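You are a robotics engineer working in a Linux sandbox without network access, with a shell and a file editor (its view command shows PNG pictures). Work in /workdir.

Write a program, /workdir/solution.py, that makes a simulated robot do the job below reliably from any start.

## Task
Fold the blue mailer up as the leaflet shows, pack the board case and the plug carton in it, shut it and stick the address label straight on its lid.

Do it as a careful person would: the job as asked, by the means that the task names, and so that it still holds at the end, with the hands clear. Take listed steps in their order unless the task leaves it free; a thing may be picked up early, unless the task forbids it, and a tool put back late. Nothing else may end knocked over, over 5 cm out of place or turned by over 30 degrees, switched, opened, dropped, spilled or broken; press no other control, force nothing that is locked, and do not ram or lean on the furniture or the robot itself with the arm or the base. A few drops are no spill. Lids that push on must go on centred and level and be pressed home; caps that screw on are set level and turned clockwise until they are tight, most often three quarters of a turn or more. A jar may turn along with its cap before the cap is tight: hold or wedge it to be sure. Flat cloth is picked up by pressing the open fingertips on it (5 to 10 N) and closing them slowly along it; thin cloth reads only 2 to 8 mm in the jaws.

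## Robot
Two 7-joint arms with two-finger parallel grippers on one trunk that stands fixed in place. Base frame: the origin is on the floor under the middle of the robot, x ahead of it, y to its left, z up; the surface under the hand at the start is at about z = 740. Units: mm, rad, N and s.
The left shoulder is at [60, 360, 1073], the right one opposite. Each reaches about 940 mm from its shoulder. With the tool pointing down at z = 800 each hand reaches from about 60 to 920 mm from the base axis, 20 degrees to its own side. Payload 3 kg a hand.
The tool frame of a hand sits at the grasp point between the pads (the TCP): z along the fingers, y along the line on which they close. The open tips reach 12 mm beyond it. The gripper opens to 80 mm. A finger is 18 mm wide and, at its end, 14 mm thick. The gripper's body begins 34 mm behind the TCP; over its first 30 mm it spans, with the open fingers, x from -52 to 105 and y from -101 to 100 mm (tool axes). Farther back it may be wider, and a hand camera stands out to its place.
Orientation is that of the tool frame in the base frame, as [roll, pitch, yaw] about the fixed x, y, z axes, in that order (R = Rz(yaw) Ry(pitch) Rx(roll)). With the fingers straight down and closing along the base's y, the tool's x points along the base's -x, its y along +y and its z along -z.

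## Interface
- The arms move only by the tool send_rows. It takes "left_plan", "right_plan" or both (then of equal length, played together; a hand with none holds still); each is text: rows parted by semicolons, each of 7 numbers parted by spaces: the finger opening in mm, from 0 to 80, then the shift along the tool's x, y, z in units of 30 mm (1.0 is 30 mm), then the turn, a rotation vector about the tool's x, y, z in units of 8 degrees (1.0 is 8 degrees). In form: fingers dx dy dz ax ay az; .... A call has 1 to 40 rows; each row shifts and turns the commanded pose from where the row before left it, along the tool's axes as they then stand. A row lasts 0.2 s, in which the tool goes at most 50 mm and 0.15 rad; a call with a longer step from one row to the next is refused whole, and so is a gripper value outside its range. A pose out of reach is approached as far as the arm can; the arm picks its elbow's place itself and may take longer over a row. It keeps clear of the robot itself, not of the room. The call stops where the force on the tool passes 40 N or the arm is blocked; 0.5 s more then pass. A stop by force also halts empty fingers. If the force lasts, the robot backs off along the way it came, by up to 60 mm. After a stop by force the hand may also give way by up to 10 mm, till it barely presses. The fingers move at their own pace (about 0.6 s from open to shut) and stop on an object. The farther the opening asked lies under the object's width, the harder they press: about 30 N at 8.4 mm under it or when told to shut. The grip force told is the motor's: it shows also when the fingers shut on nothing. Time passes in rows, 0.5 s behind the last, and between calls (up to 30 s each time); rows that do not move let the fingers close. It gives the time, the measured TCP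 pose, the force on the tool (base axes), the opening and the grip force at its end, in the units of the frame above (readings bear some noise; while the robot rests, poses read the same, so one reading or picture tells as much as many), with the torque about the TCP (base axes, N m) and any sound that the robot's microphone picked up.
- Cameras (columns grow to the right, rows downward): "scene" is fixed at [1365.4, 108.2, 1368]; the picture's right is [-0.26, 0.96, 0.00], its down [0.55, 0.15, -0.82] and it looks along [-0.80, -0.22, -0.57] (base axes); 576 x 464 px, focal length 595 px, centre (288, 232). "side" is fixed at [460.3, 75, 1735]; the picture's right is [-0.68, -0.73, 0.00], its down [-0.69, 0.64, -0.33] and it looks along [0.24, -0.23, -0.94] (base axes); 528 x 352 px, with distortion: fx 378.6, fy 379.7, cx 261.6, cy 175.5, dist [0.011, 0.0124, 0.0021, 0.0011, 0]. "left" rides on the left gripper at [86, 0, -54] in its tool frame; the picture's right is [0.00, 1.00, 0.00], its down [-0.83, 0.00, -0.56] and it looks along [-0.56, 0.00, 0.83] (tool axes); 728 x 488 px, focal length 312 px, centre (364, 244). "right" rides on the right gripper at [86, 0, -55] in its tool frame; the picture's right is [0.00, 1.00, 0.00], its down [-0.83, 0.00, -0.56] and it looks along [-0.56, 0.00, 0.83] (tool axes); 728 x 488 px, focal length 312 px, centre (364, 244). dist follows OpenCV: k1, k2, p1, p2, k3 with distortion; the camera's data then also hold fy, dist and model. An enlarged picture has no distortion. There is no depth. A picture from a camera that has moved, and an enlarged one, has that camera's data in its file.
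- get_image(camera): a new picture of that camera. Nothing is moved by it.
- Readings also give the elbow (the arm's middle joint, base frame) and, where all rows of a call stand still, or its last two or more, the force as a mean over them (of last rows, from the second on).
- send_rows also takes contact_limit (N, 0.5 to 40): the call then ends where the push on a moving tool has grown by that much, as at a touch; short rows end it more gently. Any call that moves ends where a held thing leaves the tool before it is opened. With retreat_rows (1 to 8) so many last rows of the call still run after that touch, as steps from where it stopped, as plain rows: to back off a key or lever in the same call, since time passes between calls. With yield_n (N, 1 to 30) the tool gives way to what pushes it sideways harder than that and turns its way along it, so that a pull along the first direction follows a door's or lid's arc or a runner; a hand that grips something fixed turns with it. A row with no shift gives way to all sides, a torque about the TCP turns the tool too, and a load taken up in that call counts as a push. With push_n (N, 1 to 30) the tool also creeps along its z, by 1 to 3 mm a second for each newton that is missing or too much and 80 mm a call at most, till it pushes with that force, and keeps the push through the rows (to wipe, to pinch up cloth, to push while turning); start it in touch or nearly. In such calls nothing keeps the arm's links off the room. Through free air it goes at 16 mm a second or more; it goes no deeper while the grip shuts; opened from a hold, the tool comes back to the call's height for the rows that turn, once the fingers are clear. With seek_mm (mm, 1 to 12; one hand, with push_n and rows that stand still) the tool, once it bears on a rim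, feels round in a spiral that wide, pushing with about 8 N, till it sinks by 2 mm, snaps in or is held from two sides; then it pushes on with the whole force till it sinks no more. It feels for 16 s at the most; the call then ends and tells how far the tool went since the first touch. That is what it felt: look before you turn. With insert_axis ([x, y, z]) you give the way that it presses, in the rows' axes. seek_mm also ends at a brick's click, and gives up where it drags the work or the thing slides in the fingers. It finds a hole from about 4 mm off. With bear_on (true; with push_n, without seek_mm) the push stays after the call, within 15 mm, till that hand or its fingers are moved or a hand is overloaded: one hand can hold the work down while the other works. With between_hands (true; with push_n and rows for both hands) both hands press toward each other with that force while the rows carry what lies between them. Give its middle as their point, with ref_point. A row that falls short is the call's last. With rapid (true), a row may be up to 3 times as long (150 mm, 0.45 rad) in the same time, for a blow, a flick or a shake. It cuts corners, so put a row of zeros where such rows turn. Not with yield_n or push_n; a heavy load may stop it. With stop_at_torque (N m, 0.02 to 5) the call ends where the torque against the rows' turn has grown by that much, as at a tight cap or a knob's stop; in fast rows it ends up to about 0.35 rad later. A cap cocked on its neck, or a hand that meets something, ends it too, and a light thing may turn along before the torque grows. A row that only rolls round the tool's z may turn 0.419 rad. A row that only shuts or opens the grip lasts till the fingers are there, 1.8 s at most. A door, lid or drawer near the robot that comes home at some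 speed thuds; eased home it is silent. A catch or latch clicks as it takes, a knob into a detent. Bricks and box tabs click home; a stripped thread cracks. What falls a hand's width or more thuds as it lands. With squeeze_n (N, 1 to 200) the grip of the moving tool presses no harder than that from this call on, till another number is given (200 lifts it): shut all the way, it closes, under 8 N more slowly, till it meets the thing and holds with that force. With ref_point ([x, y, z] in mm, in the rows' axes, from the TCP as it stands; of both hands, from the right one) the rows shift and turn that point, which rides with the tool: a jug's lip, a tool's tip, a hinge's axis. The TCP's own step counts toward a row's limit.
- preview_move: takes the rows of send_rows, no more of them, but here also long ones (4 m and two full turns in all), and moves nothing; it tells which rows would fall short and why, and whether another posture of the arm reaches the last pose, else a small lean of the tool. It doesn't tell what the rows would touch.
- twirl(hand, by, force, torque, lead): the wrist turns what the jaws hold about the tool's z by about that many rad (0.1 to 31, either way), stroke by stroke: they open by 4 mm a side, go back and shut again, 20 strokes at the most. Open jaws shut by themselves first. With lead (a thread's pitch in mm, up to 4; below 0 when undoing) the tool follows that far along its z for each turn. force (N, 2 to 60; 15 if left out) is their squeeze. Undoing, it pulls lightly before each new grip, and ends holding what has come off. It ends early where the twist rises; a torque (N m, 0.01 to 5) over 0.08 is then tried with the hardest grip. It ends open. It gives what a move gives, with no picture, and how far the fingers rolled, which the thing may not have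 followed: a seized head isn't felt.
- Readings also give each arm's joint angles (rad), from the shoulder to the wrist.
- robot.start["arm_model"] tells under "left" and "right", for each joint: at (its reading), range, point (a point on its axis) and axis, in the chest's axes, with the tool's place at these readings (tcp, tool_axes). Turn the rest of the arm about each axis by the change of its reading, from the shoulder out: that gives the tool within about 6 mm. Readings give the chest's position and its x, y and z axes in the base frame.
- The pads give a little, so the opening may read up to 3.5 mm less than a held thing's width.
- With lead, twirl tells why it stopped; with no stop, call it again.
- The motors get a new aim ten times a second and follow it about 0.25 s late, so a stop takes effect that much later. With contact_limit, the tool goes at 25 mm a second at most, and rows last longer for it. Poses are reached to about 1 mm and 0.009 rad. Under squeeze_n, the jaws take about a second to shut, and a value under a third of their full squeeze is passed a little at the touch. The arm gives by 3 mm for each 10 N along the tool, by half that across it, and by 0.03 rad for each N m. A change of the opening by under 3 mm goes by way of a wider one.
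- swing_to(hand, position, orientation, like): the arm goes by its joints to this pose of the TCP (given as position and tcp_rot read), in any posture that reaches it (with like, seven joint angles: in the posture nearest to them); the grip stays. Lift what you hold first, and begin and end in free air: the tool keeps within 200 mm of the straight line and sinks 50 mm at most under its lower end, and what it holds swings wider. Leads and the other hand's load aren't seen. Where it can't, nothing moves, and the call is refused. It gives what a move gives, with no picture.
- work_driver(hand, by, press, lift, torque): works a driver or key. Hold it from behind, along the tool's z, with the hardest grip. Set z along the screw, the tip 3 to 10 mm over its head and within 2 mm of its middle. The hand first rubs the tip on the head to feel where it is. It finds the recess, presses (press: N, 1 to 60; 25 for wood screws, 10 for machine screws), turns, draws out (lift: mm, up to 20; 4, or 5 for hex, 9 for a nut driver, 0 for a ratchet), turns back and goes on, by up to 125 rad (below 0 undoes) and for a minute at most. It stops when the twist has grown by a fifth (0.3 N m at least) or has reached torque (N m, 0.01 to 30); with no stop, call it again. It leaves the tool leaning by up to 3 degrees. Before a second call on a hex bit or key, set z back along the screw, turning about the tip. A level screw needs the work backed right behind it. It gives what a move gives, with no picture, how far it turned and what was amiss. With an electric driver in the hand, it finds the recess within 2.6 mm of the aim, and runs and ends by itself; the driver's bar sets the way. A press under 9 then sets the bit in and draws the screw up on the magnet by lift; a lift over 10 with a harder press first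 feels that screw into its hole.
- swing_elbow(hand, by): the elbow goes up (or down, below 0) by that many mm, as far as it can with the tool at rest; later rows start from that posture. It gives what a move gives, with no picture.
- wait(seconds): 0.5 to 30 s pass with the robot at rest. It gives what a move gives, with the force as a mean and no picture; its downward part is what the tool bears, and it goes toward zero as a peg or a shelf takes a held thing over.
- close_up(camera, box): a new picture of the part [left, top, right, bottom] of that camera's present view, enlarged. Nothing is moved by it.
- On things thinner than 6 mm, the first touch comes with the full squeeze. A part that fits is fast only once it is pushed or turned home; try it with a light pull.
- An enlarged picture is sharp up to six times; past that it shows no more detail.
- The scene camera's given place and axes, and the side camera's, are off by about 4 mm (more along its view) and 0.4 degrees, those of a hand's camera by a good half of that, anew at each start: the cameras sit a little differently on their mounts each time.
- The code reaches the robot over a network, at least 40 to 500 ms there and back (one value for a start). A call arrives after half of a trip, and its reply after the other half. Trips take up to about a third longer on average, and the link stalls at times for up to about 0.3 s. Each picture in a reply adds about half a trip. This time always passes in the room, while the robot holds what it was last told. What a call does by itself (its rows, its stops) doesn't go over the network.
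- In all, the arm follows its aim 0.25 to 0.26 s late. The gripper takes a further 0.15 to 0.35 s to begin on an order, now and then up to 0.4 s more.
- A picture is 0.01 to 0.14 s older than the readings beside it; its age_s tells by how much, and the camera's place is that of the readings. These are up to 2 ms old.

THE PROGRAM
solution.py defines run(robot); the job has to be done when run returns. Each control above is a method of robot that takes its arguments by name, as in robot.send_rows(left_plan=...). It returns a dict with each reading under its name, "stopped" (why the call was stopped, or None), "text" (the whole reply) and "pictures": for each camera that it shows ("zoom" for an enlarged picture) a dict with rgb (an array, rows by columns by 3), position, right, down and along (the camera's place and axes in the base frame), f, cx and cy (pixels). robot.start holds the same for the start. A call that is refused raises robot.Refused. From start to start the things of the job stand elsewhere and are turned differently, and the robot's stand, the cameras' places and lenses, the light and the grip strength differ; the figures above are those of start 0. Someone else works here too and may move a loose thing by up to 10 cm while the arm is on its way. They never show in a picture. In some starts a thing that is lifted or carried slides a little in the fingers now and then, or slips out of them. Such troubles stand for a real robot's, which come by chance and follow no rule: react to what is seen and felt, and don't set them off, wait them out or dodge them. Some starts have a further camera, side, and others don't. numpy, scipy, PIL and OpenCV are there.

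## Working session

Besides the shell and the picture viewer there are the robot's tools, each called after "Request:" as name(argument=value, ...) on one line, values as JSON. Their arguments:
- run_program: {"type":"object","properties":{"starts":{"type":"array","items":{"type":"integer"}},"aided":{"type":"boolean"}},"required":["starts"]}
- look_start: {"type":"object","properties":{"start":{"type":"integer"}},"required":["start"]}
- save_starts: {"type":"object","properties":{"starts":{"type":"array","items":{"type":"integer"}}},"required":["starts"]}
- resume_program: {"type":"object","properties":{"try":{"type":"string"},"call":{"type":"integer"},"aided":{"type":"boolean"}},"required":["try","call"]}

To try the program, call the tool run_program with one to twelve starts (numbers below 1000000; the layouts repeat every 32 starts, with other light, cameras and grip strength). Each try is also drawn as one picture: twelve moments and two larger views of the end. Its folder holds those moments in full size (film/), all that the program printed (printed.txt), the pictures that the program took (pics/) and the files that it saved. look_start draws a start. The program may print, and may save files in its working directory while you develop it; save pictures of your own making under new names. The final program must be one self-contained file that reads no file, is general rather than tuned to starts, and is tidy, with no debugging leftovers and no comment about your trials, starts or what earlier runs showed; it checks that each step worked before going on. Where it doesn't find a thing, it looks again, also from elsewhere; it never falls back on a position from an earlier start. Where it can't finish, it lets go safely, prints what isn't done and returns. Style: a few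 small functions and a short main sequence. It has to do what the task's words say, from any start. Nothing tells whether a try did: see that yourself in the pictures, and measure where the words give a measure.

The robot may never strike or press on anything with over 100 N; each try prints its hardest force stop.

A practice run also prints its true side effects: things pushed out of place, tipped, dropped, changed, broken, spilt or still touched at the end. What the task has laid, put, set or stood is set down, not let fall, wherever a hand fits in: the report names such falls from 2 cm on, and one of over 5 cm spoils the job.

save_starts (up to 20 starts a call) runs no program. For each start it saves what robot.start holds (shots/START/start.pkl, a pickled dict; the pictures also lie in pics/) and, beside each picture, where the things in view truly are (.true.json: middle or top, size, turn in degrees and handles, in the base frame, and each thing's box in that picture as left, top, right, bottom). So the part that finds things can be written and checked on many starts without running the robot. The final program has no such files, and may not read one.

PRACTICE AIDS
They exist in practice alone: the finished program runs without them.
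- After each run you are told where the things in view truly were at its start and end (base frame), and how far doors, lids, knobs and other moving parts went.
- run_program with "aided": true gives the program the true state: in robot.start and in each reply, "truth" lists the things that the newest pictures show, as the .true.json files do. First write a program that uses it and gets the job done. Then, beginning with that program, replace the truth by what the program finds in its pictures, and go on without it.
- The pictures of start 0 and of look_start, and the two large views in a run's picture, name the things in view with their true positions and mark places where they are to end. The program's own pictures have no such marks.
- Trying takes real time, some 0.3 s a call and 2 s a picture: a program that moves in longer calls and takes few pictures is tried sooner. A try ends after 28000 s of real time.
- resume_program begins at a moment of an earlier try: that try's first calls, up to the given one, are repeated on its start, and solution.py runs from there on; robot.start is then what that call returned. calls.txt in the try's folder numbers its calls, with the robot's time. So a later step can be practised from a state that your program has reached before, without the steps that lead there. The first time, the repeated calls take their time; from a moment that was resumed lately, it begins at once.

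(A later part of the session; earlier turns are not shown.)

Request:
run_program(starts=[46,50,59,62,36,37,40,42], aided=true)

```text
start 46: the program ran to its end; ended at 369 s after 136 calls; force stops 0; side effects: none; picture: runs/063_start46/film.png
truly, at the start (base frame, mm): blue mailer middle [583.0, 178.0, 741.0], turned -141.0 degrees; board case middle [877.0, 153.0, 748.0], turned 104.0 degrees; blue mailer inside top [586.0, 175.0, 743.0], turned -141.0 degrees; plug carton middle [848.0, 287.0, 748.0], turned -32.0 degrees; address label middle [550.0, -103.0, 815.0], turned -145.0 degrees; blue mailer front wall middle [529.0, 244.0, 741.0], turned to 0.0 degrees (shut 90.0, open 0.0); label feeder middle [574.0, -136.0, 777.0], turned -145.0 degrees; blue mailer left front ear middle [618.0, 316.0, 741.0], turned to -0.0 degrees (shut 90.0, open 0.0); blue mailer right back ear middle [548.0, 40.0, 741.0], turned to 0.0 degrees (shut 90.0, open 0.0); blue mailer right front ear middle [440.0, 171.0, 741.0], turned to -0.0 degrees (shut 90.0, open 0.0); blue mailer right inner wall middle [438.0, 59.0, 741.0], turned to 0.0 degrees (shut 90.0, open 0.0); blue mailer right lid wing middle [612.0, -20.0, 741.0], turned to 0.0 degrees (shut 90.0, open 0.0); blue mailer right wall top middle [463.0, 79.0, 741.0], turned to 0.0 degrees (shut 90.0, open 0.0); blue mailer left outer wall middle [678.0, 256.0, 741.0], turned to -0.0 degrees (shut 90.0, open 0.0); blue mailer right outer wall middle [488.0, 100.0, 741.0], turned to -0.0 degrees (shut 90.0, open 0.0); blue mailer left wall top middle [703.0, 277.0, 741.0], turned to 0.0 degrees (shut 90.0, open 0.0)
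truly, at the end (base frame, mm): blue mailer middle [583.0, 181.0, 741.0], turned -144.0 degrees; board case middle [877.0, 153.0, 748.0], turned 104.0 degrees; blue mailer inside top [586.0, 178.0, 743.0], turned -144.0 degrees; plug carton middle [848.0, 287.0, 748.0], turned -32.0 degrees; address label middle [550.0, -103.0, 815.0], turned -145.0 degrees; blue mailer left front ear middle [637.0, 300.0, 769.0], turned to -12.4 degrees (shut 90.0, open 0.0); blue mailer left wall top middle [709.0, 274.0, 742.0], turned to -0.2 degrees (shut 90.0, open 0.0); blue mailer left inner wall middle [734.0, 293.0, 742.0], turned to 0.2 degrees (shut 90.0, open 0.0); blue mailer tuck flap middle [652.0, 88.0, 923.0], turned to -1.1 degrees (shut 90.0, open 0.0); blue mailer left outer wall middle [682.0, 254.0, 742.0], turned to 0.0 degrees (shut 90.0, open 0.0); blue mailer left lid wing middle [716.0, 177.0, 851.0], turned to 0.0 degrees (shut 90.0, open 0.0); blue mailer left back ear middle [714.0, 194.0, 769.0], turned to -22.6 degrees (shut 90.0, open 0.0); blue mailer right lid wing middle [549.0, 53.0, 851.0], turned to 0.1 degrees (shut 90.0, open 0.0); blue mailer front wall middle [549.0, 228.0, 771.0], turned to 86.9 degrees (shut 90.0, open 0.0); knurled nut middle [797.0, 451.0, 761.0], turned -135.0 degrees; knurled nut middle [847.0, 402.0, 761.0], turned -135.0 degrees
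truly, parts that move: blue mailer front wall turns from 90 (shut) to 0 (open) degrees: 0 at the start, -0.1 to 145.9 on the way, 86.9 at the end; blue mailer left front ear turns from 90 (shut) to 0 (open) degrees: -0 at the start, -26.7 to -0 on the way, -12.4 at the end; blue mailer right back ear turns from 90 (shut) to 0 (open) degrees: 0 at the start, -39.6 to 0.1 on the way, -38.8 at the end; blue mailer right front ear turns from 90 (shut) to 0 (open) degrees: -0 at the start, -26.7 to -0 on the way, -12.4 at the end; blue mailer right inner wall turns from 90 (shut) to 0 (open) degrees: 0 at the start, 0 to 0 on the way, 0 at the end; blue mailer right lid wing turns from 90 (shut) to 0 (open) degrees: 0 at the start, 0 to 0.1 on the way, 0.1 at the end; blue mailer right wall top turns from 90 (shut) to 0 (open) degrees: 0 at the start, 0 to 0 on the way, -0 at the end; blue mailer left outer wall turns from 90 (shut) to 0 (open) degrees: -0 at the start, -1.5 to 1 on the way, 0 at the end
Trouble in raising the back wall: the back wall has sprung back
Trouble in raising the back wall: the back wall has sprung back
Trouble in raising the back wall: the back wall has sprung back
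Not done: raising the back wall, turning the first ears in, rolling the first side wall, turning the other ears in, rolling the other side wall, turning the box round, packing the board case, packing the plug carton, turning the wings in, shutting the lid, sticking the label on

start 50: the program ran to its end; ended at 1259 s after 528 calls; force stops 2, the hardest at 40 N; side effects: none; picture: runs/063_start50/film.png
truly, at the start (base frame, mm): blue mailer middle [504.0, 377.0, 741.0], turned -130.0 degrees; board case middle [768.0, 508.0, 748.0], turned 48.0 degrees; blue mailer inside top [507.0, 375.0, 743.0], turned -130.0 degrees; plug carton middle [643.0, 632.0, 748.0], turned 134.0 degrees; address label middle [428.0, 140.0, 815.0], turned -137.0 degrees; label feeder middle [457.0, 110.0, 777.0], turned -137.0 degrees; blue mailer left front ear middle [513.0, 520.0, 741.0], turned to -0.0 degrees (shut 90.0, open 0.0); blue mailer front wall middle [439.0, 432.0, 741.0], turned to 0.0 degrees (shut 90.0, open 0.0); blue mailer left outer wall middle [584.0, 471.0, 741.0], turned to -0.0 degrees (shut 90.0, open 0.0); blue mailer left wall top middle [605.0, 497.0, 741.0], turned to 0.0 degrees (shut 90.0, open 0.0); blue mailer right front ear middle [366.0, 344.0, 741.0], turned to -0.0 degrees (shut 90.0, open 0.0); blue mailer right lid wing middle [569.0, 188.0, 741.0], turned to 0.0 degrees (shut 90.0, open 0.0); blue mailer left inner wall middle [625.0, 521.0, 741.0], turned to 0.0 degrees (shut 90.0, open 0.0); blue mailer right back ear middle [495.0, 235.0, 741.0], turned to 0.0 degrees (shut 90.0, open 0.0); blue mailer right inner wall middle [383.0, 233.0, 741.0], turned to 0.0 degrees (shut 90.0, open 0.0); blue mailer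 right outer wall middle [425.0, 283.0, 741.0], turned to -0.0 degrees (shut 90.0, open 0.0)
truly, at the end (base frame, mm): blue mailer middle [572.0, 380.0, 741.0], turned -80.0 degrees; board case middle [580.0, 345.0, 751.0], turned 10.0 degrees; blue mailer inside top [576.0, 380.0, 743.0], turned -80.0 degrees; plug carton middle [569.0, 418.0, 751.0], turned -170.0 degrees; address label middle [577.0, 360.0, 800.0], turned -80.0 degrees; blue mailer left wall top middle [556.0, 469.0, 801.0], turned to 84.9 degrees (shut 90.0, open 0.0); blue mailer left outer wall middle [556.0, 472.0, 771.0], turned to 89.5 degrees (shut 90.0, open 0.0); blue mailer left inner wall middle [557.0, 465.0, 772.0], turned to 94.4 degrees (shut 90.0, open 0.0); blue mailer left front ear middle [526.0, 463.0, 769.0], turned to 89.5 degrees (shut 90.0, open 0.0); blue mailer left lid wing middle [566.0, 457.0, 777.0], turned to 102.9 degrees (shut 90.0, open 0.0); blue mailer left back ear middle [590.0, 474.0, 772.0], turned to 89.5 degrees (shut 90.0, open 0.0); blue mailer right wall top middle [587.0, 291.0, 800.0], turned to 92.7 degrees (shut 90.0, open 0.0); blue mailer right outer wall middle [588.0, 288.0, 771.0], turned to 89.5 degrees (shut 90.0, open 0.0); blue mailer right back ear middle [621.0, 297.0, 772.0], turned to 89.4 degrees (shut 90.0, open 0.0); blue mailer right inner wall middle [587.0, 295.0, 771.0], turned to 86.6 degrees (shut 90.0, open 0.0); blue mailer right lid wing middle [592.0, 305.0, 777.0], turned to 102.9 degrees (shut 90.0, open 0.0)
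truly, parts that move: blue mailer left front ear turns from 90 (shut) to 0 (open) degrees: -0 at the start, -20.7 to 147.6 on the way, 89.5 at the end; blue mailer front wall turns from 90 (shut) to 0 (open) degrees: 0 at the start, 0 to 143.7 on the way, 91 at the end; blue mailer left outer wall turns from 90 (shut) to 0 (open) degrees: -0 at the start, -2.1 to 90.4 on the way, 89.5 at the end; blue mailer left wall top turns from 90 (shut) to 0 (open) degrees: 0 at the start, -0.4 to 98 on the way, 84.9 at the end; blue mailer right front ear turns from 90 (shut) to 0 (open) degrees: -0 at the start, -20.7 to 156.5 on the way, 90.1 at the end; blue mailer right lid wing turns from 90 (shut) to 0 (open) degrees: 0 at the start, -0.4 to 172 on the way, 102.9 at the end; blue mailer left inner wall turns from 90 (shut) to 0 (open) degrees: 0 at the start, 0 to 113.7 on the way, 94.4 at the end; blue mailer right back ear turns from 90 (shut) to 0 (open) degrees: 0 at the start, -52.2 to 151.7 on the way, 89.4 at the end
Trouble in packing the board case: the fingers have met something
The mailer is packed, shut and labelled.

start 59: the program ran to its end; ended at 581 s after 264 calls; force stops 0; side effects: none; picture: runs/063_start59/film.png
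truly, at the start (base frame, mm): blue mailer middle [508.0, 351.0, 741.0], turned -118.0 degrees; board case middle [835.0, 338.0, 748.0], turned -101.0 degrees; blue mailer inside top [511.0, 349.0, 743.0], turned -118.0 degrees; plug carton middle [660.0, 599.0, 748.0], turned -92.0 degrees; address label middle [490.0, 87.0, 815.0], turned -112.0 degrees; blue mailer front wall middle [432.0, 391.0, 741.0], turned to 0.0 degrees (shut 90.0, open 0.0); label feeder middle [528.0, 72.0, 777.0], turned -112.0 degrees; blue mailer left front ear middle [487.0, 492.0, 741.0], turned to -0.0 degrees (shut 90.0, open 0.0); blue mailer right front ear middle [379.0, 289.0, 741.0], turned to -0.0 degrees (shut 90.0, open 0.0); blue mailer right inner wall middle [420.0, 185.0, 741.0], turned to 0.0 degrees (shut 90.0, open 0.0); blue mailer right wall top middle [435.0, 213.0, 741.0], turned to 0.0 degrees (shut 90.0, open 0.0); blue mailer left outer wall middle [565.0, 460.0, 741.0], turned to -0.0 degrees (shut 90.0, open 0.0); blue mailer left wall top middle [581.0, 489.0, 741.0], turned to 0.0 degrees (shut 90.0, open 0.0); blue mailer right outer wall middle [450.0, 242.0, 741.0], turned to -0.0 degrees (shut 90.0, open 0.0); blue mailer right back ear middle [529.0, 210.0, 741.0], turned to 0.0 degrees (shut 90.0, open 0.0); blue mailer left inner wall middle [596.0, 517.0, 741.0], turned to 0.0 degrees (shut 90.0, open 0.0)
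truly, at the end (base frame, mm): blue mailer middle [506.0, 376.0, 741.0], turned -126.0 degrees; board case middle [835.0, 338.0, 748.0], turned -101.0 degrees; blue mailer inside top [509.0, 374.0, 743.0], turned -126.0 degrees; plug carton middle [660.0, 599.0, 748.0], turned -92.0 degrees; address label middle [490.0, 87.0, 815.0], turned -112.0 degrees; blue mailer right front ear middle [388.0, 320.0, 769.0], turned to -12.9 degrees (shut 90.0, open 0.0); blue mailer right outer wall middle [434.0, 276.0, 742.0], turned to 0.2 degrees (shut 90.0, open 0.0); blue mailer left inner wall middle [584.0, 486.0, 789.0], turned to 7.6 degrees (shut 90.0, open 0.0); blue mailer front wall middle [459.0, 410.0, 771.0], turned to 87.9 degrees (shut 90.0, open 0.0); blue mailer right wall top middle [415.0, 249.0, 742.0], turned to 0.9 degrees (shut 90.0, open 0.0); blue mailer right lid wing middle [518.0, 240.0, 849.0], turned to -1.1 degrees (shut 90.0, open 0.0); blue mailer right inner wall middle [396.0, 223.0, 743.0], turned to 0.9 degrees (shut 90.0, open 0.0); blue mailer right back ear middle [495.0, 245.0, 769.0], turned to -18.8 degrees (shut 90.0, open 0.0); blue mailer left wall top middle [593.0, 497.0, 760.0], turned to 94.8 degrees (shut 90.0, open 0.0); blue mailer left front ear middle [533.0, 471.0, 771.0], turned to 83.1 degrees (shut 90.0, open 0.0); blue mailer left outer wall middle [577.0, 475.0, 749.0], turned to 14.8 degrees (shut 90.0, open 0.0)
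truly, parts that move: blue mailer front wall turns from 90 (shut) to 0 (open) degrees: 0 at the start, 0 to 146.8 on the way, 87.9 at the end; blue mailer left front ear turns from 90 (shut) to 0 (open) degrees: -0 at the start, -27.9 to 144.4 on the way, 83.1 at the end; blue mailer right front ear turns from 90 (shut) to 0 (open) degrees: -0 at the start, -27.9 to 1.7 on the way, -12.9 at the end; blue mailer right inner wall turns from 90 (shut) to 0 (open) degrees: 0 at the start, 0 to 1.4 on the way, 0.9 at the end; blue mailer right wall top turns from 90 (shut) to 0 (open) degrees: 0 at the start, 0 to 1.8 on the way, 0.9 at the end; blue mailer left outer wall turns from 90 (shut) to 0 (open) degrees: -0 at the start, -0.9 to 90.5 on the way, 14.8 at the end; blue mailer left wall top turns from 90 (shut) to 0 (open) degrees: 0 at the start, -0.3 to 160.3 on the way, 94.8 at the end; blue mailer right outer wall turns from 90 (shut) to 0 (open) degrees: -0 at the start, -0 to 5.4 on the way, 0.2 at the end
Trouble in raising the front wall: the front wall has sprung back
Trouble in rolling the first side wall: the tabs have not clicked home
Trouble in rolling the first side wall: the tabs have not clicked home
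Trouble in rolling the first side wall: the tabs have not clicked home
Not done: rolling the first side wall, turning the other ears in, rolling the other side wall, turning the box round, packing the board case, packing the plug carton, turning the wings in, shutting the lid, sticking the label on

start 62: the program ran to its end; ended at 1163 s after 512 calls; force stops 0; side effects: none; picture: runs/063_start62/film.png
truly, at the start (base frame, mm): blue mailer middle [576.0, -63.0, 741.0], turned 71.0 degrees; board case middle [801.0, -239.0, 748.0], turned 57.0 degrees; blue mailer inside top [572.0, -61.0, 743.0], turned 71.0 degrees; plug carton middle [841.0, -60.0, 748.0], turned 152.0 degrees; address label middle [401.0, -195.0, 815.0], turned 163.0 degrees; leaflet middle [645.0, -433.0, 873.0], turned 180.0 degrees; blue mailer right back ear middle [534.0, 74.0, 741.0], turned to 0.0 degrees (shut 90.0, open 0.0); label feeder middle [389.0, -234.0, 777.0], turned 163.0 degrees; blue mailer right lid wing middle [448.0, 92.0, 741.0], turned to 0.0 degrees (shut 90.0, open 0.0); blue mailer right wall top middle [627.0, 85.0, 741.0], turned to -0.0 degrees (shut 90.0, open 0.0); blue mailer right inner wall middle [638.0, 115.0, 741.0], turned to -0.0 degrees (shut 90.0, open 0.0); blue mailer right outer wall middle [617.0, 54.0, 741.0], turned to -0.0 degrees (shut 90.0, open 0.0); blue mailer left inner wall middle [514.0, -240.0, 741.0], turned to 0.0 degrees (shut 90.0, open 0.0); blue mailer left wall top middle [525.0, -210.0, 741.0], turned to 0.0 degrees (shut 90.0, open 0.0); blue mailer left outer wall middle [535.0, -179.0, 741.0], turned to -0.0 degrees (shut 90.0, open 0.0); blue mailer back wall middle [495.0, -34.0, 741.0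], turned to -0.0 degrees (shut 90.0, open 0.0)
truly, at the end (base frame, mm): blue mailer middle [600.0, 4.0, 741.0], turned -89.0 degrees; board case middle [600.0, -32.0, 751.0], turned 2.0 degrees; blue mailer inside top [604.0, 4.0, 743.0], turned -89.0 degrees; plug carton middle [599.0, 40.0, 751.0], turned -179.0 degrees; address label middle [605.0, -18.0, 800.0], turned -89.0 degrees; blue mailer left wall top middle [598.0, 94.0, 801.0], turned to 84.5 degrees (shut 90.0, open 0.0); blue mailer left outer wall middle [598.0, 97.0, 771.0], turned to 89.5 degrees (shut 90.0, open 0.0); blue mailer left inner wall middle [598.0, 90.0, 772.0], turned to 94.8 degrees (shut 90.0, open 0.0); blue mailer left front ear middle [567.0, 94.0, 769.0], turned to 89.5 degrees (shut 90.0, open 0.0); blue mailer left lid wing middle [603.0, 81.0, 777.0], turned to 102.9 degrees (shut 90.0, open 0.0); blue mailer left back ear middle [631.0, 95.0, 771.0], turned to 89.5 degrees (shut 90.0, open 0.0); blue mailer right wall top middle [601.0, -86.0, 800.0], turned to 91.3 degrees (shut 90.0, open 0.0); blue mailer right outer wall middle [601.0, -90.0, 771.0], turned to 89.5 degrees (shut 90.0, open 0.0); blue mailer right back ear middle [634.0, -86.0, 771.0], turned to 89.5 degrees (shut 90.0, open 0.0); blue mailer right inner wall middle [601.0, -83.0, 771.0], turned to 88.0 degrees (shut 90.0, open 0.0); blue mailer right lid wing middle [606.0, -73.0, 777.0], turned to 103.0 degrees (shut 90.0, open 0.0)
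truly, parts that move: blue mailer right back ear turns from 90 (shut) to 0 (open) degrees: 0 at the start, -73.1 to 152 on the way, 89.5 at the end; blue mailer right lid wing turns from 90 (shut) to 0 (open) degrees: 0 at the start, -1.8 to 172 on the way, 103 at the end; blue mailer right wall top turns from 90 (shut) to 0 (open) degrees: -0 at the start, -0 to 98.8 on the way, 91.3 at the end; blue mailer right inner wall turns from 90 (shut) to 0 (open) degrees: -0 at the start, -0 to 113 on the way, 88 at the end; blue mailer right outer wall turns from 90 (shut) to 0 (open) degrees: -0 at the start, -0 to 90.5 on the way, 89.5 at the end; blue mailer left inner wall turns from 90 (shut) to 0 (open) degrees: 0 at the start, 0 to 115.7 on the way, 94.8 at the end; blue mailer left wall top turns from 90 (shut) to 0 (open) degrees: 0 at the start, -0.4 to 98.1 on the way, 84.5 at the end; blue mailer left outer wall turns from 90 (shut) to 0 (open) degrees: -0 at the start, -0.4 to 90.5 on the way, 89.5 at the end
The mailer is packed, shut and labelled.

start 36: the program ran to its end; ended at 1061 s after 497 calls; force stops 0; side effects: none; picture: runs/063_start36/film.png
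truly, at the start (base frame, mm): blue mailer middle [629.0, -22.0, 741.0], turned 160.0 degrees; board case middle [793.0, -232.0, 748.0], turned 128.0 degrees; blue mailer inside top [627.0, -25.0, 743.0], turned 160.0 degrees; plug carton middle [810.0, 75.0, 748.0], turned 42.0 degrees; address label middle [353.0, -140.0, 815.0], turned 179.0 degrees; leaflet middle [645.0, -433.0, 873.0], turned 180.0 degrees; blue mailer tuck flap middle [543.0, -258.0, 741.0], turned to -0.0 degrees (shut 90.0, open 0.0); blue mailer right front ear middle [550.0, 97.0, 741.0], turned to -0.0 degrees (shut 90.0, open 0.0); blue mailer lid middle [571.0, -182.0, 741.0], turned to -0.0 degrees (shut 90.0, open 0.0); blue mailer right inner wall middle [452.0, 43.0, 741.0], turned to 0.0 degrees (shut 90.0, open 0.0); blue mailer right wall top middle [482.0, 32.0, 741.0], turned to 0.0 degrees (shut 90.0, open 0.0); label feeder middle [352.0, -181.0, 777.0], turned 179.0 degrees; blue mailer right outer wall middle [513.0, 20.0, 741.0], turned to -0.0 degrees (shut 90.0, open 0.0); blue mailer right lid wing middle [473.0, -147.0, 741.0], turned to 0.0 degrees (shut 90.0, open 0.0); blue mailer left lid wing middle [668.0, -218.0, 741.0], turned to 0.0 degrees (shut 90.0, open 0.0); blue mailer back wall middle [599.0, -103.0, 741.0], turned to -0.0 degrees (shut 90.0, open 0.0)
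truly, at the end (base frame, mm): blue mailer middle [553.0, -2.0, 741.0], turned -89.0 degrees; board case middle [556.0, -38.0, 751.0], turned -178.0 degrees; blue mailer inside top [557.0, -2.0, 743.0], turned -89.0 degrees; plug carton middle [554.0, 35.0, 751.0], turned 0.0 degrees; address label middle [556.0, -24.0, 799.0], turned -89.0 degrees; blue mailer left wall top middle [550.0, 88.0, 800.0], turned to 90.8 degrees (shut 90.0, open 0.0); blue mailer left outer wall middle [550.0, 92.0, 771.0], turned to 89.5 degrees (shut 90.0, open 0.0); blue mailer left front ear middle [519.0, 87.0, 769.0], turned to 89.5 degrees (shut 90.0, open 0.0); blue mailer left inner wall middle [551.0, 84.0, 771.0], turned to 88.5 degrees (shut 90.0, open 0.0); blue mailer left lid wing middle [558.0, 75.0, 777.0], turned to 102.9 degrees (shut 90.0, open 0.0); blue mailer left back ear middle [585.0, 89.0, 772.0], turned to 89.4 degrees (shut 90.0, open 0.0); blue mailer right wall top middle [555.0, -92.0, 800.0], turned to 91.5 degrees (shut 90.0, open 0.0); blue mailer right outer wall middle [555.0, -95.0, 771.0], turned to 89.5 degrees (shut 90.0, open 0.0); blue mailer right back ear middle [589.0, -91.0, 772.0], turned to 89.4 degrees (shut 90.0, open 0.0); blue mailer right inner wall middle [555.0, -88.0, 771.0], turned to 87.8 degrees (shut 90.0, open 0.0); blue mailer right lid wing middle [562.0, -79.0, 777.0], turned to 102.9 degrees (shut 90.0, open 0.0)
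truly, parts that move: blue mailer tuck flap turns from 90 (shut) to 0 (open) degrees: -0 at the start, -0 to 115.7 on the way, 80.9 at the end; blue mailer right front ear turns from 90 (shut) to 0 (open) degrees: -0 at the start, -23.8 to 169.6 on the way, 89.5 at the end; blue mailer lid turns from 90 (shut) to 0 (open) degrees: -0 at the start, -4.9 to 97.9 on the way, 97.9 at the end; blue mailer right inner wall turns from 90 (shut) to 0 (open) degrees: 0 at the start, 0 to 114.5 on the way, 87.8 at the end; blue mailer right wall top turns from 90 (shut) to 0 (open) degrees: 0 at the start, -0.4 to 99.3 on the way, 91.5 at the end; blue mailer right outer wall turns from 90 (shut) to 0 (open) degrees: -0 at the start, -0.2 to 90.5 on the way, 89.5 at the end; blue mailer right lid wing turns from 90 (shut) to 0 (open) degrees: 0 at the start, -2.8 to 172 on the way, 102.9 at the end; blue mailer left lid wing turns from 90 (shut) to 0 (open) degrees: 0 at the start, 0 to 172 on the way, 102.9 at the end
Trouble in packing the board case: the board case has slipped out of the fingers
The mailer is packed, shut and labelled.

start 37: the program ran to its end; ended at 936 s after 472 calls; force stops 0; side effects: none; picture: runs/063_start37/film.png
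truly, at the start (base frame, mm): blue mailer middle [609.0, -22.0, 741.0], turned -161.0 degrees; board case middle [839.0, -264.0, 748.0], turned -131.0 degrees; blue mailer inside top [610.0, -26.0, 743.0], turned -161.0 degrees; plug carton middle [837.0, -88.0, 748.0], turned -111.0 degrees; address label middle [366.0, -217.0, 815.0], turned 179.0 degrees; leaflet middle [645.0, -433.0, 873.0], turned 180.0 degrees; blue mailer front wall middle [581.0, 59.0, 741.0], turned to 0.0 degrees (shut 90.0, open 0.0); label feeder middle [365.0, -258.0, 777.0], turned 179.0 degrees; blue mailer right front ear middle [473.0, 20.0, 741.0], turned to -0.0 degrees (shut 90.0, open 0.0); blue mailer left front ear middle [690.0, 96.0, 741.0], turned to -0.0 degrees (shut 90.0, open 0.0); blue mailer right lid wing middle [568.0, -218.0, 741.0], turned to 0.0 degrees (shut 90.0, open 0.0); blue mailer tuck flap middle [692.0, -259.0, 741.0], turned to -0.0 degrees (shut 90.0, open 0.0); blue mailer right outer wall middle [493.0, -63.0, 741.0], turned to -0.0 degrees (shut 90.0, open 0.0); blue mailer right back ear middle [529.0, -140.0, 741.0], turned to 0.0 degrees (shut 90.0, open 0.0); blue mailer left outer wall middle [725.0, 18.0, 741.0], turned to -0.0 degrees (shut 90.0, open 0.0); blue mailer lid middle [665.0, -183.0, 741.0], turned to -0.0 degrees (shut 90.0, open 0.0)
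truly, at the end (base frame, mm): blue mailer middle [561.0, 4.0, 741.0], turned -89.0 degrees; board case middle [562.0, -26.0, 751.0], turned -179.0 degrees; blue mailer inside top [565.0, 5.0, 743.0], turned -89.0 degrees; plug carton middle [560.0, 41.0, 751.0], turned -180.0 degrees; address label middle [564.0, -17.0, 800.0], turned -91.0 degrees; blue mailer left wall top middle [559.0, 95.0, 801.0], turned to 87.2 degrees (shut 90.0, open 0.0); blue mailer left outer wall middle [559.0, 98.0, 771.0], turned to 89.5 degrees (shut 90.0, open 0.0); blue mailer left front ear middle [528.0, 94.0, 769.0], turned to 89.5 degrees (shut 90.0, open 0.0); blue mailer left inner wall middle [560.0, 91.0, 772.0], turned to 92.1 degrees (shut 90.0, open 0.0); blue mailer left lid wing middle [566.0, 82.0, 777.0], turned to 102.8 degrees (shut 90.0, open 0.0); blue mailer left back ear middle [593.0, 95.0, 772.0], turned to 89.5 degrees (shut 90.0, open 0.0); blue mailer right wall top middle [562.0, -86.0, 801.0], turned to 89.0 degrees (shut 90.0, open 0.0); blue mailer right outer wall middle [562.0, -89.0, 771.0], turned to 89.5 degrees (shut 90.0, open 0.0); blue mailer right back ear middle [596.0, -85.0, 772.0], turned to 89.5 degrees (shut 90.0, open 0.0); blue mailer right inner wall middle [562.0, -82.0, 772.0], turned to 90.3 degrees (shut 90.0, open 0.0); blue mailer right lid wing middle [568.0, -73.0, 777.0], turned to 102.9 degrees (shut 90.0, open 0.0)
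truly, parts that move: blue mailer front wall turns from 90 (shut) to 0 (open) degrees: 0 at the start, -0.1 to 145.4 on the way, 91.1 at the end; blue mailer right front ear turns from 90 (shut) to 0 (open) degrees: -0 at the start, -25.2 to 165.2 on the way, 89.5 at the end; blue mailer left front ear turns from 90 (shut) to 0 (open) degrees: -0 at the start, -25.2 to 158.2 on the way, 89.5 at the end; blue mailer right lid wing turns from 90 (shut) to 0 (open) degrees: 0 at the start, -1.7 to 172 on the way, 102.9 at the end; blue mailer tuck flap turns from 90 (shut) to 0 (open) degrees: -0 at the start, -0 to 113.5 on the way, 82.1 at the end; blue mailer right outer wall turns from 90 (shut) to 0 (open) degrees: -0 at the start, -0.1 to 90.4 on the way, 89.5 at the end; blue mailer right back ear turns from 90 (shut) to 0 (open) degrees: 0 at the start, -74.5 to 151.5 on the way, 89.5 at the end; blue mailer left outer wall turns from 90 (shut) to 0 (open) degrees: -0 at the start, -0 to 90.4 on the way, 89.5 at the end
The mailer is packed, shut and labelled.

start 40: the program ran to its end; ended at 1185 s after 636 calls; force stops 0; side effects: none; picture: runs/063_start40/film.png
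truly, at the start (base frame, mm): blue mailer middle [619.0, 4.0, 741.0], turned -178.0 degrees; board case middle [810.0, -221.0, 748.0], turned -125.0 degrees; blue mailer inside top [619.0, 0.0, 743.0], turned -178.0 degrees; plug carton middle [832.0, -107.0, 748.0], turned -48.0 degrees; address label middle [362.0, -171.0, 815.0], turned -166.0 degrees; leaflet middle [645.0, -433.0, 873.0], turned 180.0 degrees; blue mailer tuck flap middle [627.0, -247.0, 741.0], turned to -0.0 degrees (shut 90.0, open 0.0); blue mailer lid middle [624.0, -166.0, 741.0], turned to -0.0 degrees (shut 90.0, open 0.0); blue mailer right lid wing middle [521.0, -171.0, 741.0], turned to 0.0 degrees (shut 90.0, open 0.0); label feeder middle [372.0, -211.0, 777.0], turned -166.0 degrees; blue mailer left lid wing middle [728.0, -164.0, 741.0], turned to 0.0 degrees (shut 90.0, open 0.0); blue mailer front wall middle [616.0, 90.0, 741.0], turned to 0.0 degrees (shut 90.0, open 0.0); blue mailer right front ear middle [501.0, 85.0, 741.0], turned to -0.0 degrees (shut 90.0, open 0.0); blue mailer back wall middle [622.0, -82.0, 741.0], turned to -0.0 degrees (shut 90.0, open 0.0); blue mailer left front ear middle [731.0, 92.0, 741.0], turned to -0.0 degrees (shut 90.0, open 0.0); blue mailer right back ear middle [507.0, -84.0, 741.0], turned to 0.0 degrees (shut 90.0, open 0.0)
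truly, at the end (base frame, mm): blue mailer middle [474.0, 6.0, 741.0], turned -90.0 degrees; board case middle [475.0, -25.0, 751.0], turned -180.0 degrees; blue mailer inside top [478.0, 6.0, 743.0], turned -90.0 degrees; plug carton middle [828.0, -113.0, 748.0], turned -48.0 degrees; address label middle [362.0, -171.0, 815.0], turned -166.0 degrees; code plug middle [935.0, -145.0, 761.0], turned 180.0 degrees; knurled nut middle [933.0, -65.0, 761.0], turned 180.0 degrees; blue mailer left lid wing middle [527.0, 110.0, 856.0], turned to -0.0 degrees (shut 90.0, open 0.0); clamp parts block middle [960.0, -75.0, 747.0], turned 180.0 degrees; knurled nut middle [933.0, 5.0, 761.0], turned 180.0 degrees; clamp bar middle [988.0, -81.0, 761.0], turned -90.0 degrees; blue mailer left back ear middle [504.0, 96.0, 769.0], turned to 89.5 degrees (shut 90.0, open 0.0); blue mailer left wall top middle [473.0, 96.0, 801.0], turned to 89.1 degrees (shut 90.0, open 0.0); blue mailer right lid wing middle [529.0, -97.0, 856.0], turned to -1.1 degrees (shut 90.0, open 0.0); blue mailer left outer wall middle [473.0, 100.0, 771.0], turned to 89.5 degrees (shut 90.0, open 0.0); blue mailer left inner wall middle [473.0, 92.0, 772.0], turned to 90.3 degrees (shut 90.0, open 0.0)
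truly, parts that move: blue mailer tuck flap turns from 90 (shut) to 0 (open) degrees: -0 at the start, -0 to 0.9 on the way, 0.5 at the end; blue mailer lid turns from 90 (shut) to 0 (open) degrees: -0 at the start, -6 to 7.4 on the way, 0.2 at the end; blue mailer right lid wing turns from 90 (shut) to 0 (open) degrees: 0 at the start, -1.9 to 0.2 on the way, -1.1 at the end; blue mailer left lid wing turns from 90 (shut) to 0 (open) degrees: 0 at the start, 0 to 0 on the way, -0 at the end; blue mailer front wall turns from 90 (shut) to 0 (open) degrees: 0 at the start, -0.1 to 146.7 on the way, 90.1 at the end; blue mailer right front ear turns from 90 (shut) to 0 (open) degrees: -0 at the start, -27.9 to 162.2 on the way, 89.5 at the end; blue mailer back wall turns from 90 (shut) to 0 (open) degrees: -0 at the start, -0 to 160.6 on the way, 91.2 at the end; blue mailer left front ear turns from 90 (shut) to 0 (open) degrees: -0 at the start, -27.9 to 160.7 on the way, 89.5 at the end
Trouble in raising the front wall: the front wall has sprung back
Trouble in packing the plug carton: the plug carton does not come within reach
Trouble in packing the plug carton: the plug carton does not come within reach
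Trouble in packing the plug carton: the plug carton does not come within reach
Not done: packing the plug carton, turning the wings in, shutting the lid, sticking the label on

start 42: the program ran to its end; ended at 1227 s after 528 calls; force stops 1, the hardest at 40 N; side effects: none; picture: runs/063_start42/film.png
truly, at the start (base frame, mm): blue mailer middle [639.0, -13.0, 741.0], turned 174.0 degrees; board case middle [830.0, -219.0, 748.0], turned 110.0 degrees; blue mailer inside top [639.0, -17.0, 743.0], turned 174.0 degrees; plug carton middle [906.0, -125.0, 748.0], turned -159.0 degrees; address label middle [398.0, -223.0, 815.0], turned -178.0 degrees; blue mailer front wall middle [649.0, 72.0, 741.0], turned to 0.0 degrees (shut 90.0, open 0.0); blue mailer right front ear middle [535.0, 84.0, 741.0], turned to -0.0 degrees (shut 90.0, open 0.0); blue mailer left front ear middle [763.0, 59.0, 741.0], turned to -0.0 degrees (shut 90.0, open 0.0); label feeder middle [400.0, -264.0, 777.0], turned -178.0 degrees; leaflet middle [697.0, -431.0, 873.0], turned -179.0 degrees; blue mailer right outer wall middle [517.0, 1.0, 741.0], turned to -0.0 degrees (shut 90.0, open 0.0); blue mailer tuck flap middle [612.0, -262.0, 741.0], turned to -0.0 degrees (shut 90.0, open 0.0); blue mailer left outer wall middle [762.0, -26.0, 741.0], turned to -0.0 degrees (shut 90.0, open 0.0); blue mailer right lid wing middle [517.0, -172.0, 741.0], turned to 0.0 degrees (shut 90.0, open 0.0); blue mailer right wall top middle [485.0, 4.0, 741.0], turned to 0.0 degrees (shut 90.0, open 0.0); blue mailer left wall top middle [794.0, -30.0, 741.0], turned to 0.0 degrees (shut 90.0, open 0.0)
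truly, at the end (base frame, mm): blue mailer middle [607.0, 10.0, 741.0], turned -90.0 degrees; board case middle [608.0, -21.0, 751.0], turned -180.0 degrees; blue mailer inside top [611.0, 10.0, 743.0], turned -90.0 degrees; plug carton middle [607.0, 48.0, 751.0], turned -179.0 degrees; address label middle [607.0, -14.0, 799.0], turned -89.0 degrees; blue mailer left wall top middle [606.0, 100.0, 801.0], turned to 88.6 degrees (shut 90.0, open 0.0); blue mailer left outer wall middle [606.0, 104.0, 771.0], turned to 89.5 degrees (shut 90.0, open 0.0); blue mailer left front ear middle [575.0, 100.0, 769.0], turned to 89.5 degrees (shut 90.0, open 0.0); blue mailer left inner wall middle [606.0, 97.0, 772.0], turned to 90.7 degrees (shut 90.0, open 0.0); blue mailer left lid wing middle [614.0, 87.0, 777.0], turned to 102.9 degrees (shut 90.0, open 0.0); blue mailer left back ear middle [641.0, 101.0, 772.0], turned to 89.4 degrees (shut 90.0, open 0.0); blue mailer right wall top middle [608.0, -80.0, 801.0], turned to 88.8 degrees (shut 90.0, open 0.0); blue mailer right outer wall middle [608.0, -83.0, 771.0], turned to 89.5 degrees (shut 90.0, open 0.0); blue mailer right back ear middle [642.0, -80.0, 772.0], turned to 89.4 degrees (shut 90.0, open 0.0); blue mailer right inner wall middle [608.0, -76.0, 772.0], turned to 90.5 degrees (shut 90.0, open 0.0); blue mailer right lid wing middle [615.0, -67.0, 777.0], turned to 102.9 degrees (shut 90.0, open 0.0)
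truly, parts that move: blue mailer front wall turns from 90 (shut) to 0 (open) degrees: 0 at the start, 0 to 146.2 on the way, 90.8 at the end; blue mailer right front ear turns from 90 (shut) to 0 (open) degrees: -0 at the start, -27.6 to 165 on the way, 89.5 at the end; blue mailer left front ear turns from 90 (shut) to 0 (open) degrees: -0 at the start, -27.6 to 160.1 on the way, 89.5 at the end; blue mailer right outer wall turns from 90 (shut) to 0 (open) degrees: -0 at the start, -0.4 to 90.4 on the way, 89.5 at the end; blue mailer tuck flap turns from 90 (shut) to 0 (open) degrees: -0 at the start, -0 to 115.7 on the way, 80.4 at the end; blue mailer left outer wall turns from 90 (shut) to 0 (open) degrees: -0 at the start, -0 to 90.5 on the way, 89.5 at the end; blue mailer right lid wing turns from 90 (shut) to 0 (open) degrees: 0 at the start, -1.8 to 172 on the way, 102.9 at the end; blue mailer right wall top turns from 90 (shut) to 0 (open) degrees: 0 at the start, -0.5 to 98.7 on the way, 88.8 at the end
The mailer is packed, shut and labelled.
```

```bash
cd /workdir; ./lg 46 'SEE|STEP|PRINT' 230; ./lg 46 'raise_back' 200 | head -24
```

```text
STEP 0 survey() call 0 t0 
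SEE blank True cpu2 (584,177,39) err(1,-1,0.4) q[0.95]  || 
SEE blank True cpu3 (583,178,39) err(0,-0,0.4) q[0.93]  || 
SEE address label cpu2 (549,-101,34) err(-1,2,-0.8) [0.84, 0.55, 0.86]
STEP 1 fold_front() call 16 t20 table [315.1 131. ] 45
SEE mailer True cpu1 (583,178,39) err(-0,-0,0.5) q[0.77] front=-1 back=0 lid=0 flap=-0 || 
SEE mailer True cpu1 (586,176,38) err(0,-1,-0.1) q[0.83] front=87 back=31 lid=-0 flap=0 || B=31 F=87 efl=-13 efr=-13
STEP 2 fold_back() call 56 t125 
SEE mailer True cpu5 (585,178,38) err(-0,-1,0.6) q[0.42, 0.42] front=85 back=55 lid=28 flap=-16 backE+=1 backE-=-17 || B=151 F=87 L=-43 T=-1 ebl=-21 ebr=-37 efl=-13 efr=-13
PRINT Trouble in raising the back wall: the back wall has sprung back
SEE mailer True cpu4 (585,178,38) err(-0,-1,0.6) q[0.52, 0.52] front=85 back=62 lid=18 flap=-18 backE+=1 side+=-0 backE-=-17 side-=-0 || B=151 F=87 L=-43 T=-1 ebl=-21 ebr=-37 efl=-13 efr=-13
STEP 2 fold_back() call 84 t210 
SEE mailer True cpu5 (584,179,37) err(-0,-1,0.2) q[0.43, 0.43] front=90 back=55 lid=28 flap=-17 backE+=5 side+=-0 backE-=5 side-=-0 || B=152 F=87 L=-44 T=-1 ebl=-22 ebr=-38 efl=-12 efr=-12
PRINT Trouble in raising the back wall: the back wall has sprung back
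SEE mailer True cpu4 (585,179,37) err(1,-1,0.3) q[0.49, 0.49] front=86 back=56 lid=28 flap=-18 backE+=5 side+=-1 backE-=5 side-=-0 || B=152 F=87 L=-44 T=-1 ebl=-22 ebr=-38 efl=-12 efr=-12
STEP 2 fold_back() call 111 t291 
SEE mailer True cpu4 (583,181,37) err(0,-0,0.6) q[0.44, 0.44] front=85 back=55 lid=28 flap=-16 backE+=5 side+=-1 backE-=3 side-=-0 || B=152 F=87 L=-45 T=-1 ebl=-23 ebr=-39 efl=-12 efr=-12
PRINT Trouble in raising the back wall: the back wall has sprung back
PRINT Not done: raising the back wall, turning the first ears in, rolling the first side wall, turning the other ears in, rolling the other side wall, turning the box round, packing the board case, packing the plug carton, turning
#57 raise_back<fold_back t133 L[-174.7 59.2 142.1] g0 f[-0.1 1.2 -0.2] R[43.4 -265.5 79.9] g0 f[0.5 -0.1 -0.3]   
#58 raise_back<fold_back t136 L[-195.4 28.2 16.1] g0 f[-0.3 -1. 0.3] R[42.3 -265. 80.9] g0 f[0.2 0. 0.3]   
#59 press<raise_back t138 L[-195.2 27.6 4. ] g0 f[3.5 2.3 10.4]   
#64 raise_back<fold_back t148 fl[3 1 19] R[51.7 -63.5 190.1] g0 f[-1.2 -0.3 0.2] L=8 Ol=-2  
#65 raise_back<fold_back t151 fl[5 2 16] R[51.8 -22.8 58.1] g0 f[-0.5 -3.1 4.8] B=130 L=-24 Ol=0 M[586,177,741]/38/0  the left forearm leant on something, up to 8 N
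#66 raise_back<fold_back t154 fl[3 1 18] R[49.6 -16. 38.4] g0 f[0.9 -10.3 11.2] B=143 L=-37 ebl=-13 ebr=-13  the left forearm leant on something, up to 6 N
#67 raise_back<fold_back t155 fl[3 2 19] R[49.4 -14.1 35.9] g0 f[0.6 -9.7 12.1] B=146 L=-39 M[585,178,741]/38/0 ebr=-21  
#68 raise_back<fold_back t157 fl[3 2 18] R[49.6 -12.9 33.8] g0 f[0.7 -11.1 13. ] B=148 L=-41 ebr=-27  the left forearm leant on something, up to 4 N
#69 raise_back<fold_back t158 fl[2 1 17] R[49.4 -12.3 30.9] g0 f[1.6 -11. 13.7] B=150 ebr=-33  the left forearm leant on something, up to 5 N
#70 raise_back<fold_back t160 fl[3 0 18] R[49.3 -12. 30.4] g0 f[0.7 -14. 18. ] L=-43 ebr=-37  the left forearm leant on something, up to 7 N
#71 raise_back<fold_back t161 fl[2 0 18] R[49.4 -11.8 30. ] g0 f[4. -12.9 23.4]   
#72 raise_back<fold_back wait  M[585,179,741]/37/0
#73 raise_back<fold_back t192 fl[6 1 15] R[104.4 -200. 259.4] g0 f[-0.4 0.1 -0.4] ebl=-40  the left forearm leant on something, up to 15 N
#74 raise_back<fold_back t194 L[-169.8 69. 120.5] g0 f[-0.5 -0.9 -0.3] ebl=-21  the left forearm leant on something, up to 13 N
#85 raise_back<fold_back t218 L[-194.9 27.3 16.3] g0 f[-0.1 -0.6 0.1] R[46.4 -174. 165.4] g0 f[-1.5 -0.7 1. ] L=-21  
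#86 press<raise_back t221 L[-195.7 27.4 4.1] g0 f[3.8 2.5 10.4] M[585,179,742]/37/0  
#90 raise_back<fold_back t229 fl[3 2 18] R[52. -64.6 189. ] g0 f[0. -1.4 1.4] q[-0. 0.6 0.7 1.9 0.7 0.5 -2.1] L=-18  
#91 raise_elbow<raise_back elbow right t230 [-0.   0.6  0.7  1.9  0.7  0.5 -2.1] -> [ 0.3  0.5  0.3  1.9  1.   0.7 -2.3] 
#92 raise_back<fold_back t233 fl[4 3 18] R[51.9 -21.6 55.1] g0 f[-1.7 -1.4 0.4] B=134 L=-31 ebr=-19  
#93 raise_back<fold_back t236 fl[3 1 18] R[49.5 -13.5 37.1] g0 f[0.1 -5.4 8.7] B=148 L=-42 M[584,179,741]/37/0 ebr=-27  
#94 raise_back<fold_back t238 fl[3 2 18] R[49.5 -12.5 34.7] g0 f[1.2 -7.4 9.5] L=-44 ebr=-33  
#95 raise_back<fold_back t239 fl[3 2 17] R[49.5 -12.3 32.4] g0 f[0.1 -8.1 12.3] B=151 ebr=-38  the left forearm leant on something, up to 6 N
#96 raise_back<fold_back t241 fl[3 1 18] R[49.2 -12.8 31.5] g0 f[0.3 -11. 15.2]   the left forearm leant on something, up to 5 N
#97 raise_back<fold_back t242 fl[3 1 17] R[49.4 -12.7 30.5] g0 f[1.7 -13.5 19.3]   
```

```bash
cd /workdir; ./lg 40 'SEE|STEP|PRINT' 170 | sed 's/||.*//' | awk '/STEP 1 /,/STEP 3/; /STEP 9/,0' | head -40
```

```text
STEP 1 fold_front() call 16 t21 table [366.3 125.4] -1
SEE mailer True cpu1 (619,3,2) err(0,-1,-0.1) q[0.72] front=-1 back=0 lid=0 flap=-0 
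SEE mailer True cpu1 (619,3,2) err(-1,-1,-0.4) q[0.82] front=4 back=4 lid=3 flap=-2 
PRINT Trouble in raising the front wall: the front wall has sprung back
SEE mailer True cpu1 (620,3,2) err(-0,-1,-0.4) q[0.93] front=3 back=6 lid=0 flap=-0 side+=1 side-=1 
STEP 1 fold_front() call 62 t136 table [366.3 125.4] -1
SEE mailer True cpu1 (620,3,2) err(0,-1,-0.3) q[0.65] front=3 back=6 lid=1 flap=-0 side+=1 side-=1 
SEE mailer True cpu1 (621,0,1) err(0,-2,-0.4) q[0.71] front=87 back=31 lid=-1 flap=1 side+=1 side-=1 
STEP 2 fold_back() call 102 t236 
SEE mailer True cpu1 (621,1,1) err(-0,-1,-0.4) q[0.7] front=72 back=98 lid=1 flap=1 backE+=-41 side+=1 backE-=-40 side-=1 
STEP 3 turn_ears_in(1,) call 120 t297 
STEP 9 pack('plug carton', 37, 40) call 304 t720 
SEE plug carton cpu2 (832,-107,-48) err(0,-0,0.2) [0.92, 0.51, 0.94]
SEE mailer True cpu1 (474,4,-269) err(-0,-2,0.6) q[0.9] front=92 back=92 lid=-1 flap=1 frontE+=90 backE+=90 side+=89 frontE-=90 backE-=90 side-=89 
SEE plug carton cpu1 (831,-107,-48) err(-1,-0,-0.2) [0.92, 0.51, 0.78]
SEE plug carton cpu1 (830,-107,-48) err(-1,-0,-0.2) [0.93, 0.52, 0.72]
SEE plug carton cpu1 (830,-107,-48) err(-1,-0,0.0) [0.93, 0.52, 0.77]
SEE plug carton cpu1 (830,-107,-48) err(-1,-0,0.0) [0.93, 0.51, 0.73]
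SEE plug carton cpu1 (830,-107,-48) err(-1,-0,-0.2) [0.93, 0.52, 0.77]
SEE plug carton cpu1 (830,-107,-48) err(-1,-0,0.0) [0.93, 0.51, 0.72]
SEE plug carton cpu1 (830,-107,-48) err(-1,-0,0.2) [0.93, 0.52, 0.78]
SEE plug carton cpu1 (830,-107,-48) err(-1,-0,0.2) [0.93, 0.52, 0.75]
SEE plug carton cpu1 (830,-107,-48) err(-1,-0,0.2) [0.93, 0.52, 0.77]
SEE plug carton cpu1 (830,-107,-48) err(-2,-0,0.2) [0.92, 0.51, 0.71]
SEE plug carton cpu1 (830,-107,-48) err(-2,-0,0.2) [0.93, 0.52, 0.78]
SEE plug carton cpu1 (830,-108,-48) err(-1,-1,-0.5) [0.93, 0.52, 0.74]
PRINT Trouble in packing the plug carton: the plug carton does not come within reach
SEE mailer True cpu1 (474,5,-270) err(-0,-1,0.1) q[0.77] front=91 back=91 lid=1 flap=1 frontE+=90 backE+=90 side+=93 frontE-=90 backE-=90 side-=89 
STEP 9 pack('plug carton', 37, 40) call 413 t871 
SEE plug carton cpu2 (832,-107,-47) err(1,-0,-0.2) [0.92, 0.51, 0.94]
SEE mailer True cpu1 (474,5,-270) err(-0,-1,0.4) q[0.89] front=91 back=91 lid=-0 flap=1 frontE+=90 backE+=90 side+=93 frontE-=90 backE-=90 side-=89 
SEE plug carton cpu1 (830,-107,-48) err(-1,-0,-0.5) [0.93, 0.51, 0.77]
SEE plug carton cpu1 (830,-108,-48) err(-1,-1,-0.5) [0.93, 0.52, 0.73]
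SEE plug carton cpu1 (830,-108,-47) err(-1,-1,-0.2) [0.93, 0.52, 0.78]
SEE plug carton cpu1 (830,-107,-47) err(-1,-0,-0.2) [0.92, 0.51, 0.71]
SEE plug carton cpu1 (830,-108,-47) err(-1,-1,-0.2) [0.93, 0.52, 0.78]
SEE plug carton cpu1 (829,-110,-48) err(-1,-0,0.5) [0.92, 0.52, 0.75]
SEE plug carton cpu1 (829,-110,-49) err(-1,-0,0.2) [0.92, 0.52, 0.78]
SEE plug carton cpu1 (828,-110,-48) err(-2,-0,-0.5) [0.92, 0.51, 0.73]
SEE plug carton cpu1 (828,-110,-48) err(-2,-0,-0.5) [0.93, 0.52, 0.78]
```

```bash
cd /workdir; ./lc 40 304 335 190 | grep -v SEE; echo; ./lc 40 20 50 170 | grep -v SEE
```

```text
STEP 9 pack('plug carton', 37, 40) call 304 t720 
#305 stand_by<fetch t724 L[284 140 115] g80 f[-0 0 0] 
#306 stand_by<fetch t727 R[330 -422 153 ] g80 f[0 -0 -0] 
#313 fetch t737 R[788 -140 116] g80 f[-0 -1 -0] 
#314 fetch t739 R[800 -121 112] g80 f[-0 0 -0] 
#318 draw_nearer<fetch t743 R[823 -99 32] g0 f[-0 0 -0] 
#319 draw_nearer<fetch t746 R[824 -97 22] g0 f[-2 -0 6] 
#320 draw_nearer<fetch t748 R[793 -125 20] g0 f[-0 -0 0] 
#321 bear<draw_nearer t749 R[793 -126 17] g0 f[0 0 -0] 
#322 bear<draw_nearer t750 R[793 -126 15] g0 f[0 0 0] 
#323 bear<draw_nearer t752 R[793 -126 12] g0 f[-0 0 0] 
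#324 bear<draw_nearer t753 R[793 -126 11] g0 f[0 0 0 ] 
#325 draw_nearer<fetch t755 R[790 -127 112] g0 f[0 0 -0] 
#329 fetch t759 R[798 -123 114] g80 f[-0 0 -0] 
#333 draw_nearer<fetch t764 R[824 -100 34] g0 f[0 0 0] 
#334 draw_nearer<fetch t766 R[824 -96 22] g0 f[-4 -0 7 ] 
#335 draw_nearer<fetch t768 R[795 -124 18] g0 f[-0 0 -0] 

#22 crease_back t36 L[54 134 8] g0 f[0 0 0] R[-18 -73 12] g70 f[0 -0 0] 
#23 stand<crease_back t38 L[54 133 0] g0 f[0 0 0] 
#24 stand<crease_back t40 L[54 134 -1 ] g0 f[-0 0 -0] 
#25 stand<crease_back t42 L[54 134 -1] g0 f[0 -0 0] 
#26 stand<crease_back t43 L[54 133 -3 ] g0 f[0 0 0] 
#27 stand<crease_back t44 L[54 133 2] g0 f[0 0 1 ] 
#28 press<crease_back t46 R[-18 -74 6] g70 f[-3 0 14] M[619,4,742]/2/0 
#29 lift_edge<crease_back t48 L[54 129 2] g0 f[-0 3 1] fr[-3 1 15] 
#30 nudge<lift_edge t49 L[54 129 2] g0 f[2 3 0] fr[-2 -1 14] 
#31 nudge<lift_edge t50 L[54 129 2] g0 f[-0 5 0] fr[-3 0 15] 
#32 lift_edge<crease_back t54 L[54 104 84] g0 f[-0 0 -1 ] fr[-3 0 13] 
#33 lift_edge<crease_back t57 L[55 134 2] g0 f[-0 0 -0] fr[-4 -1 15] 
#34 lift_edge<crease_back t58 L[54 128 2] g0 f[1 4 -0] fr[-4 -1 15] 
#35 lift_edge<crease_back t64 L[54 -26 154] g0 f[-0 0 -0] fr[-4 2 15] B=4 M[619,4,746]/2/4 
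#36 crease_back t66 L[55 151 60] g0 f[-0 0 0 ] fr[-2 0 14] 
#37 raise_front t70 L[54 104 42] g0 f[-1 -0 1 ] R[-3 9 55] g70 f[-0 0 0] M[619,4,744]/2/2 
#38 raise_front t74 L[55 105 29] g0 f[0 -0 0 ] R[-5 12 10 ] g70 f[-0 1 -0] 
#39 press<raise_front t76 R[-5 12 5] g70 f[-2 -0 13] M[619,4,741]/2/0 
#40 bear<press t77 R[-5 12 5] g70 f[-3 -1 14] 
#41 bear<press t78 R[-5 12 5] g70 f[-3 -2 18] 
#42 raise_front t83 L[54 104 30] g0 f[-0 -0 1 ] fr[-3 -2 15] 
#43 raise_front t86 R[-6 -31 12] g70 f[0 0 0] B=6 M[619,4,743]/2/2 
#44 press<raise_front t88 R[-4 -31 4] g70 f[-6 -2 13] M[619,4,741]/2/0 
#45 bear<press t89 R[-4 -31 4] g70 f[-6 -2 16] 
#46 bear<press t90 R[-4 -31 4] g70 f[-2 0 19 ] 
#47 bear<press t92 R[-4 -31 4] g70 f[-1 -1 22 ] 
#48 raise_front t97 L[54 30 13] g0 f[0 4 0] fr[-2 -2 22] 
#49 raise_front t98 L[54 30 13] g0 f[-0 4 1] fr[-3 -1 21] M[620,4,741]/2/0 
#50 raise_front wait 
```

```bash
cd /workdir; ls runs/063_start46/pics | tail -8; ls runs/063_start46/film
```

```text
156_scene.json
156_scene.png
157_left.json
157_left.png
158_right.json
158_right.png
163_scene.json
163_scene.png
00_0s.png
01_11s.png
02_20s.png
03_44s.png
04_71s.png
05_89s.png
06_133s.png
07_160s.png
08_210s.png
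09_276s.png
10_310s.png
11_369s.png
```

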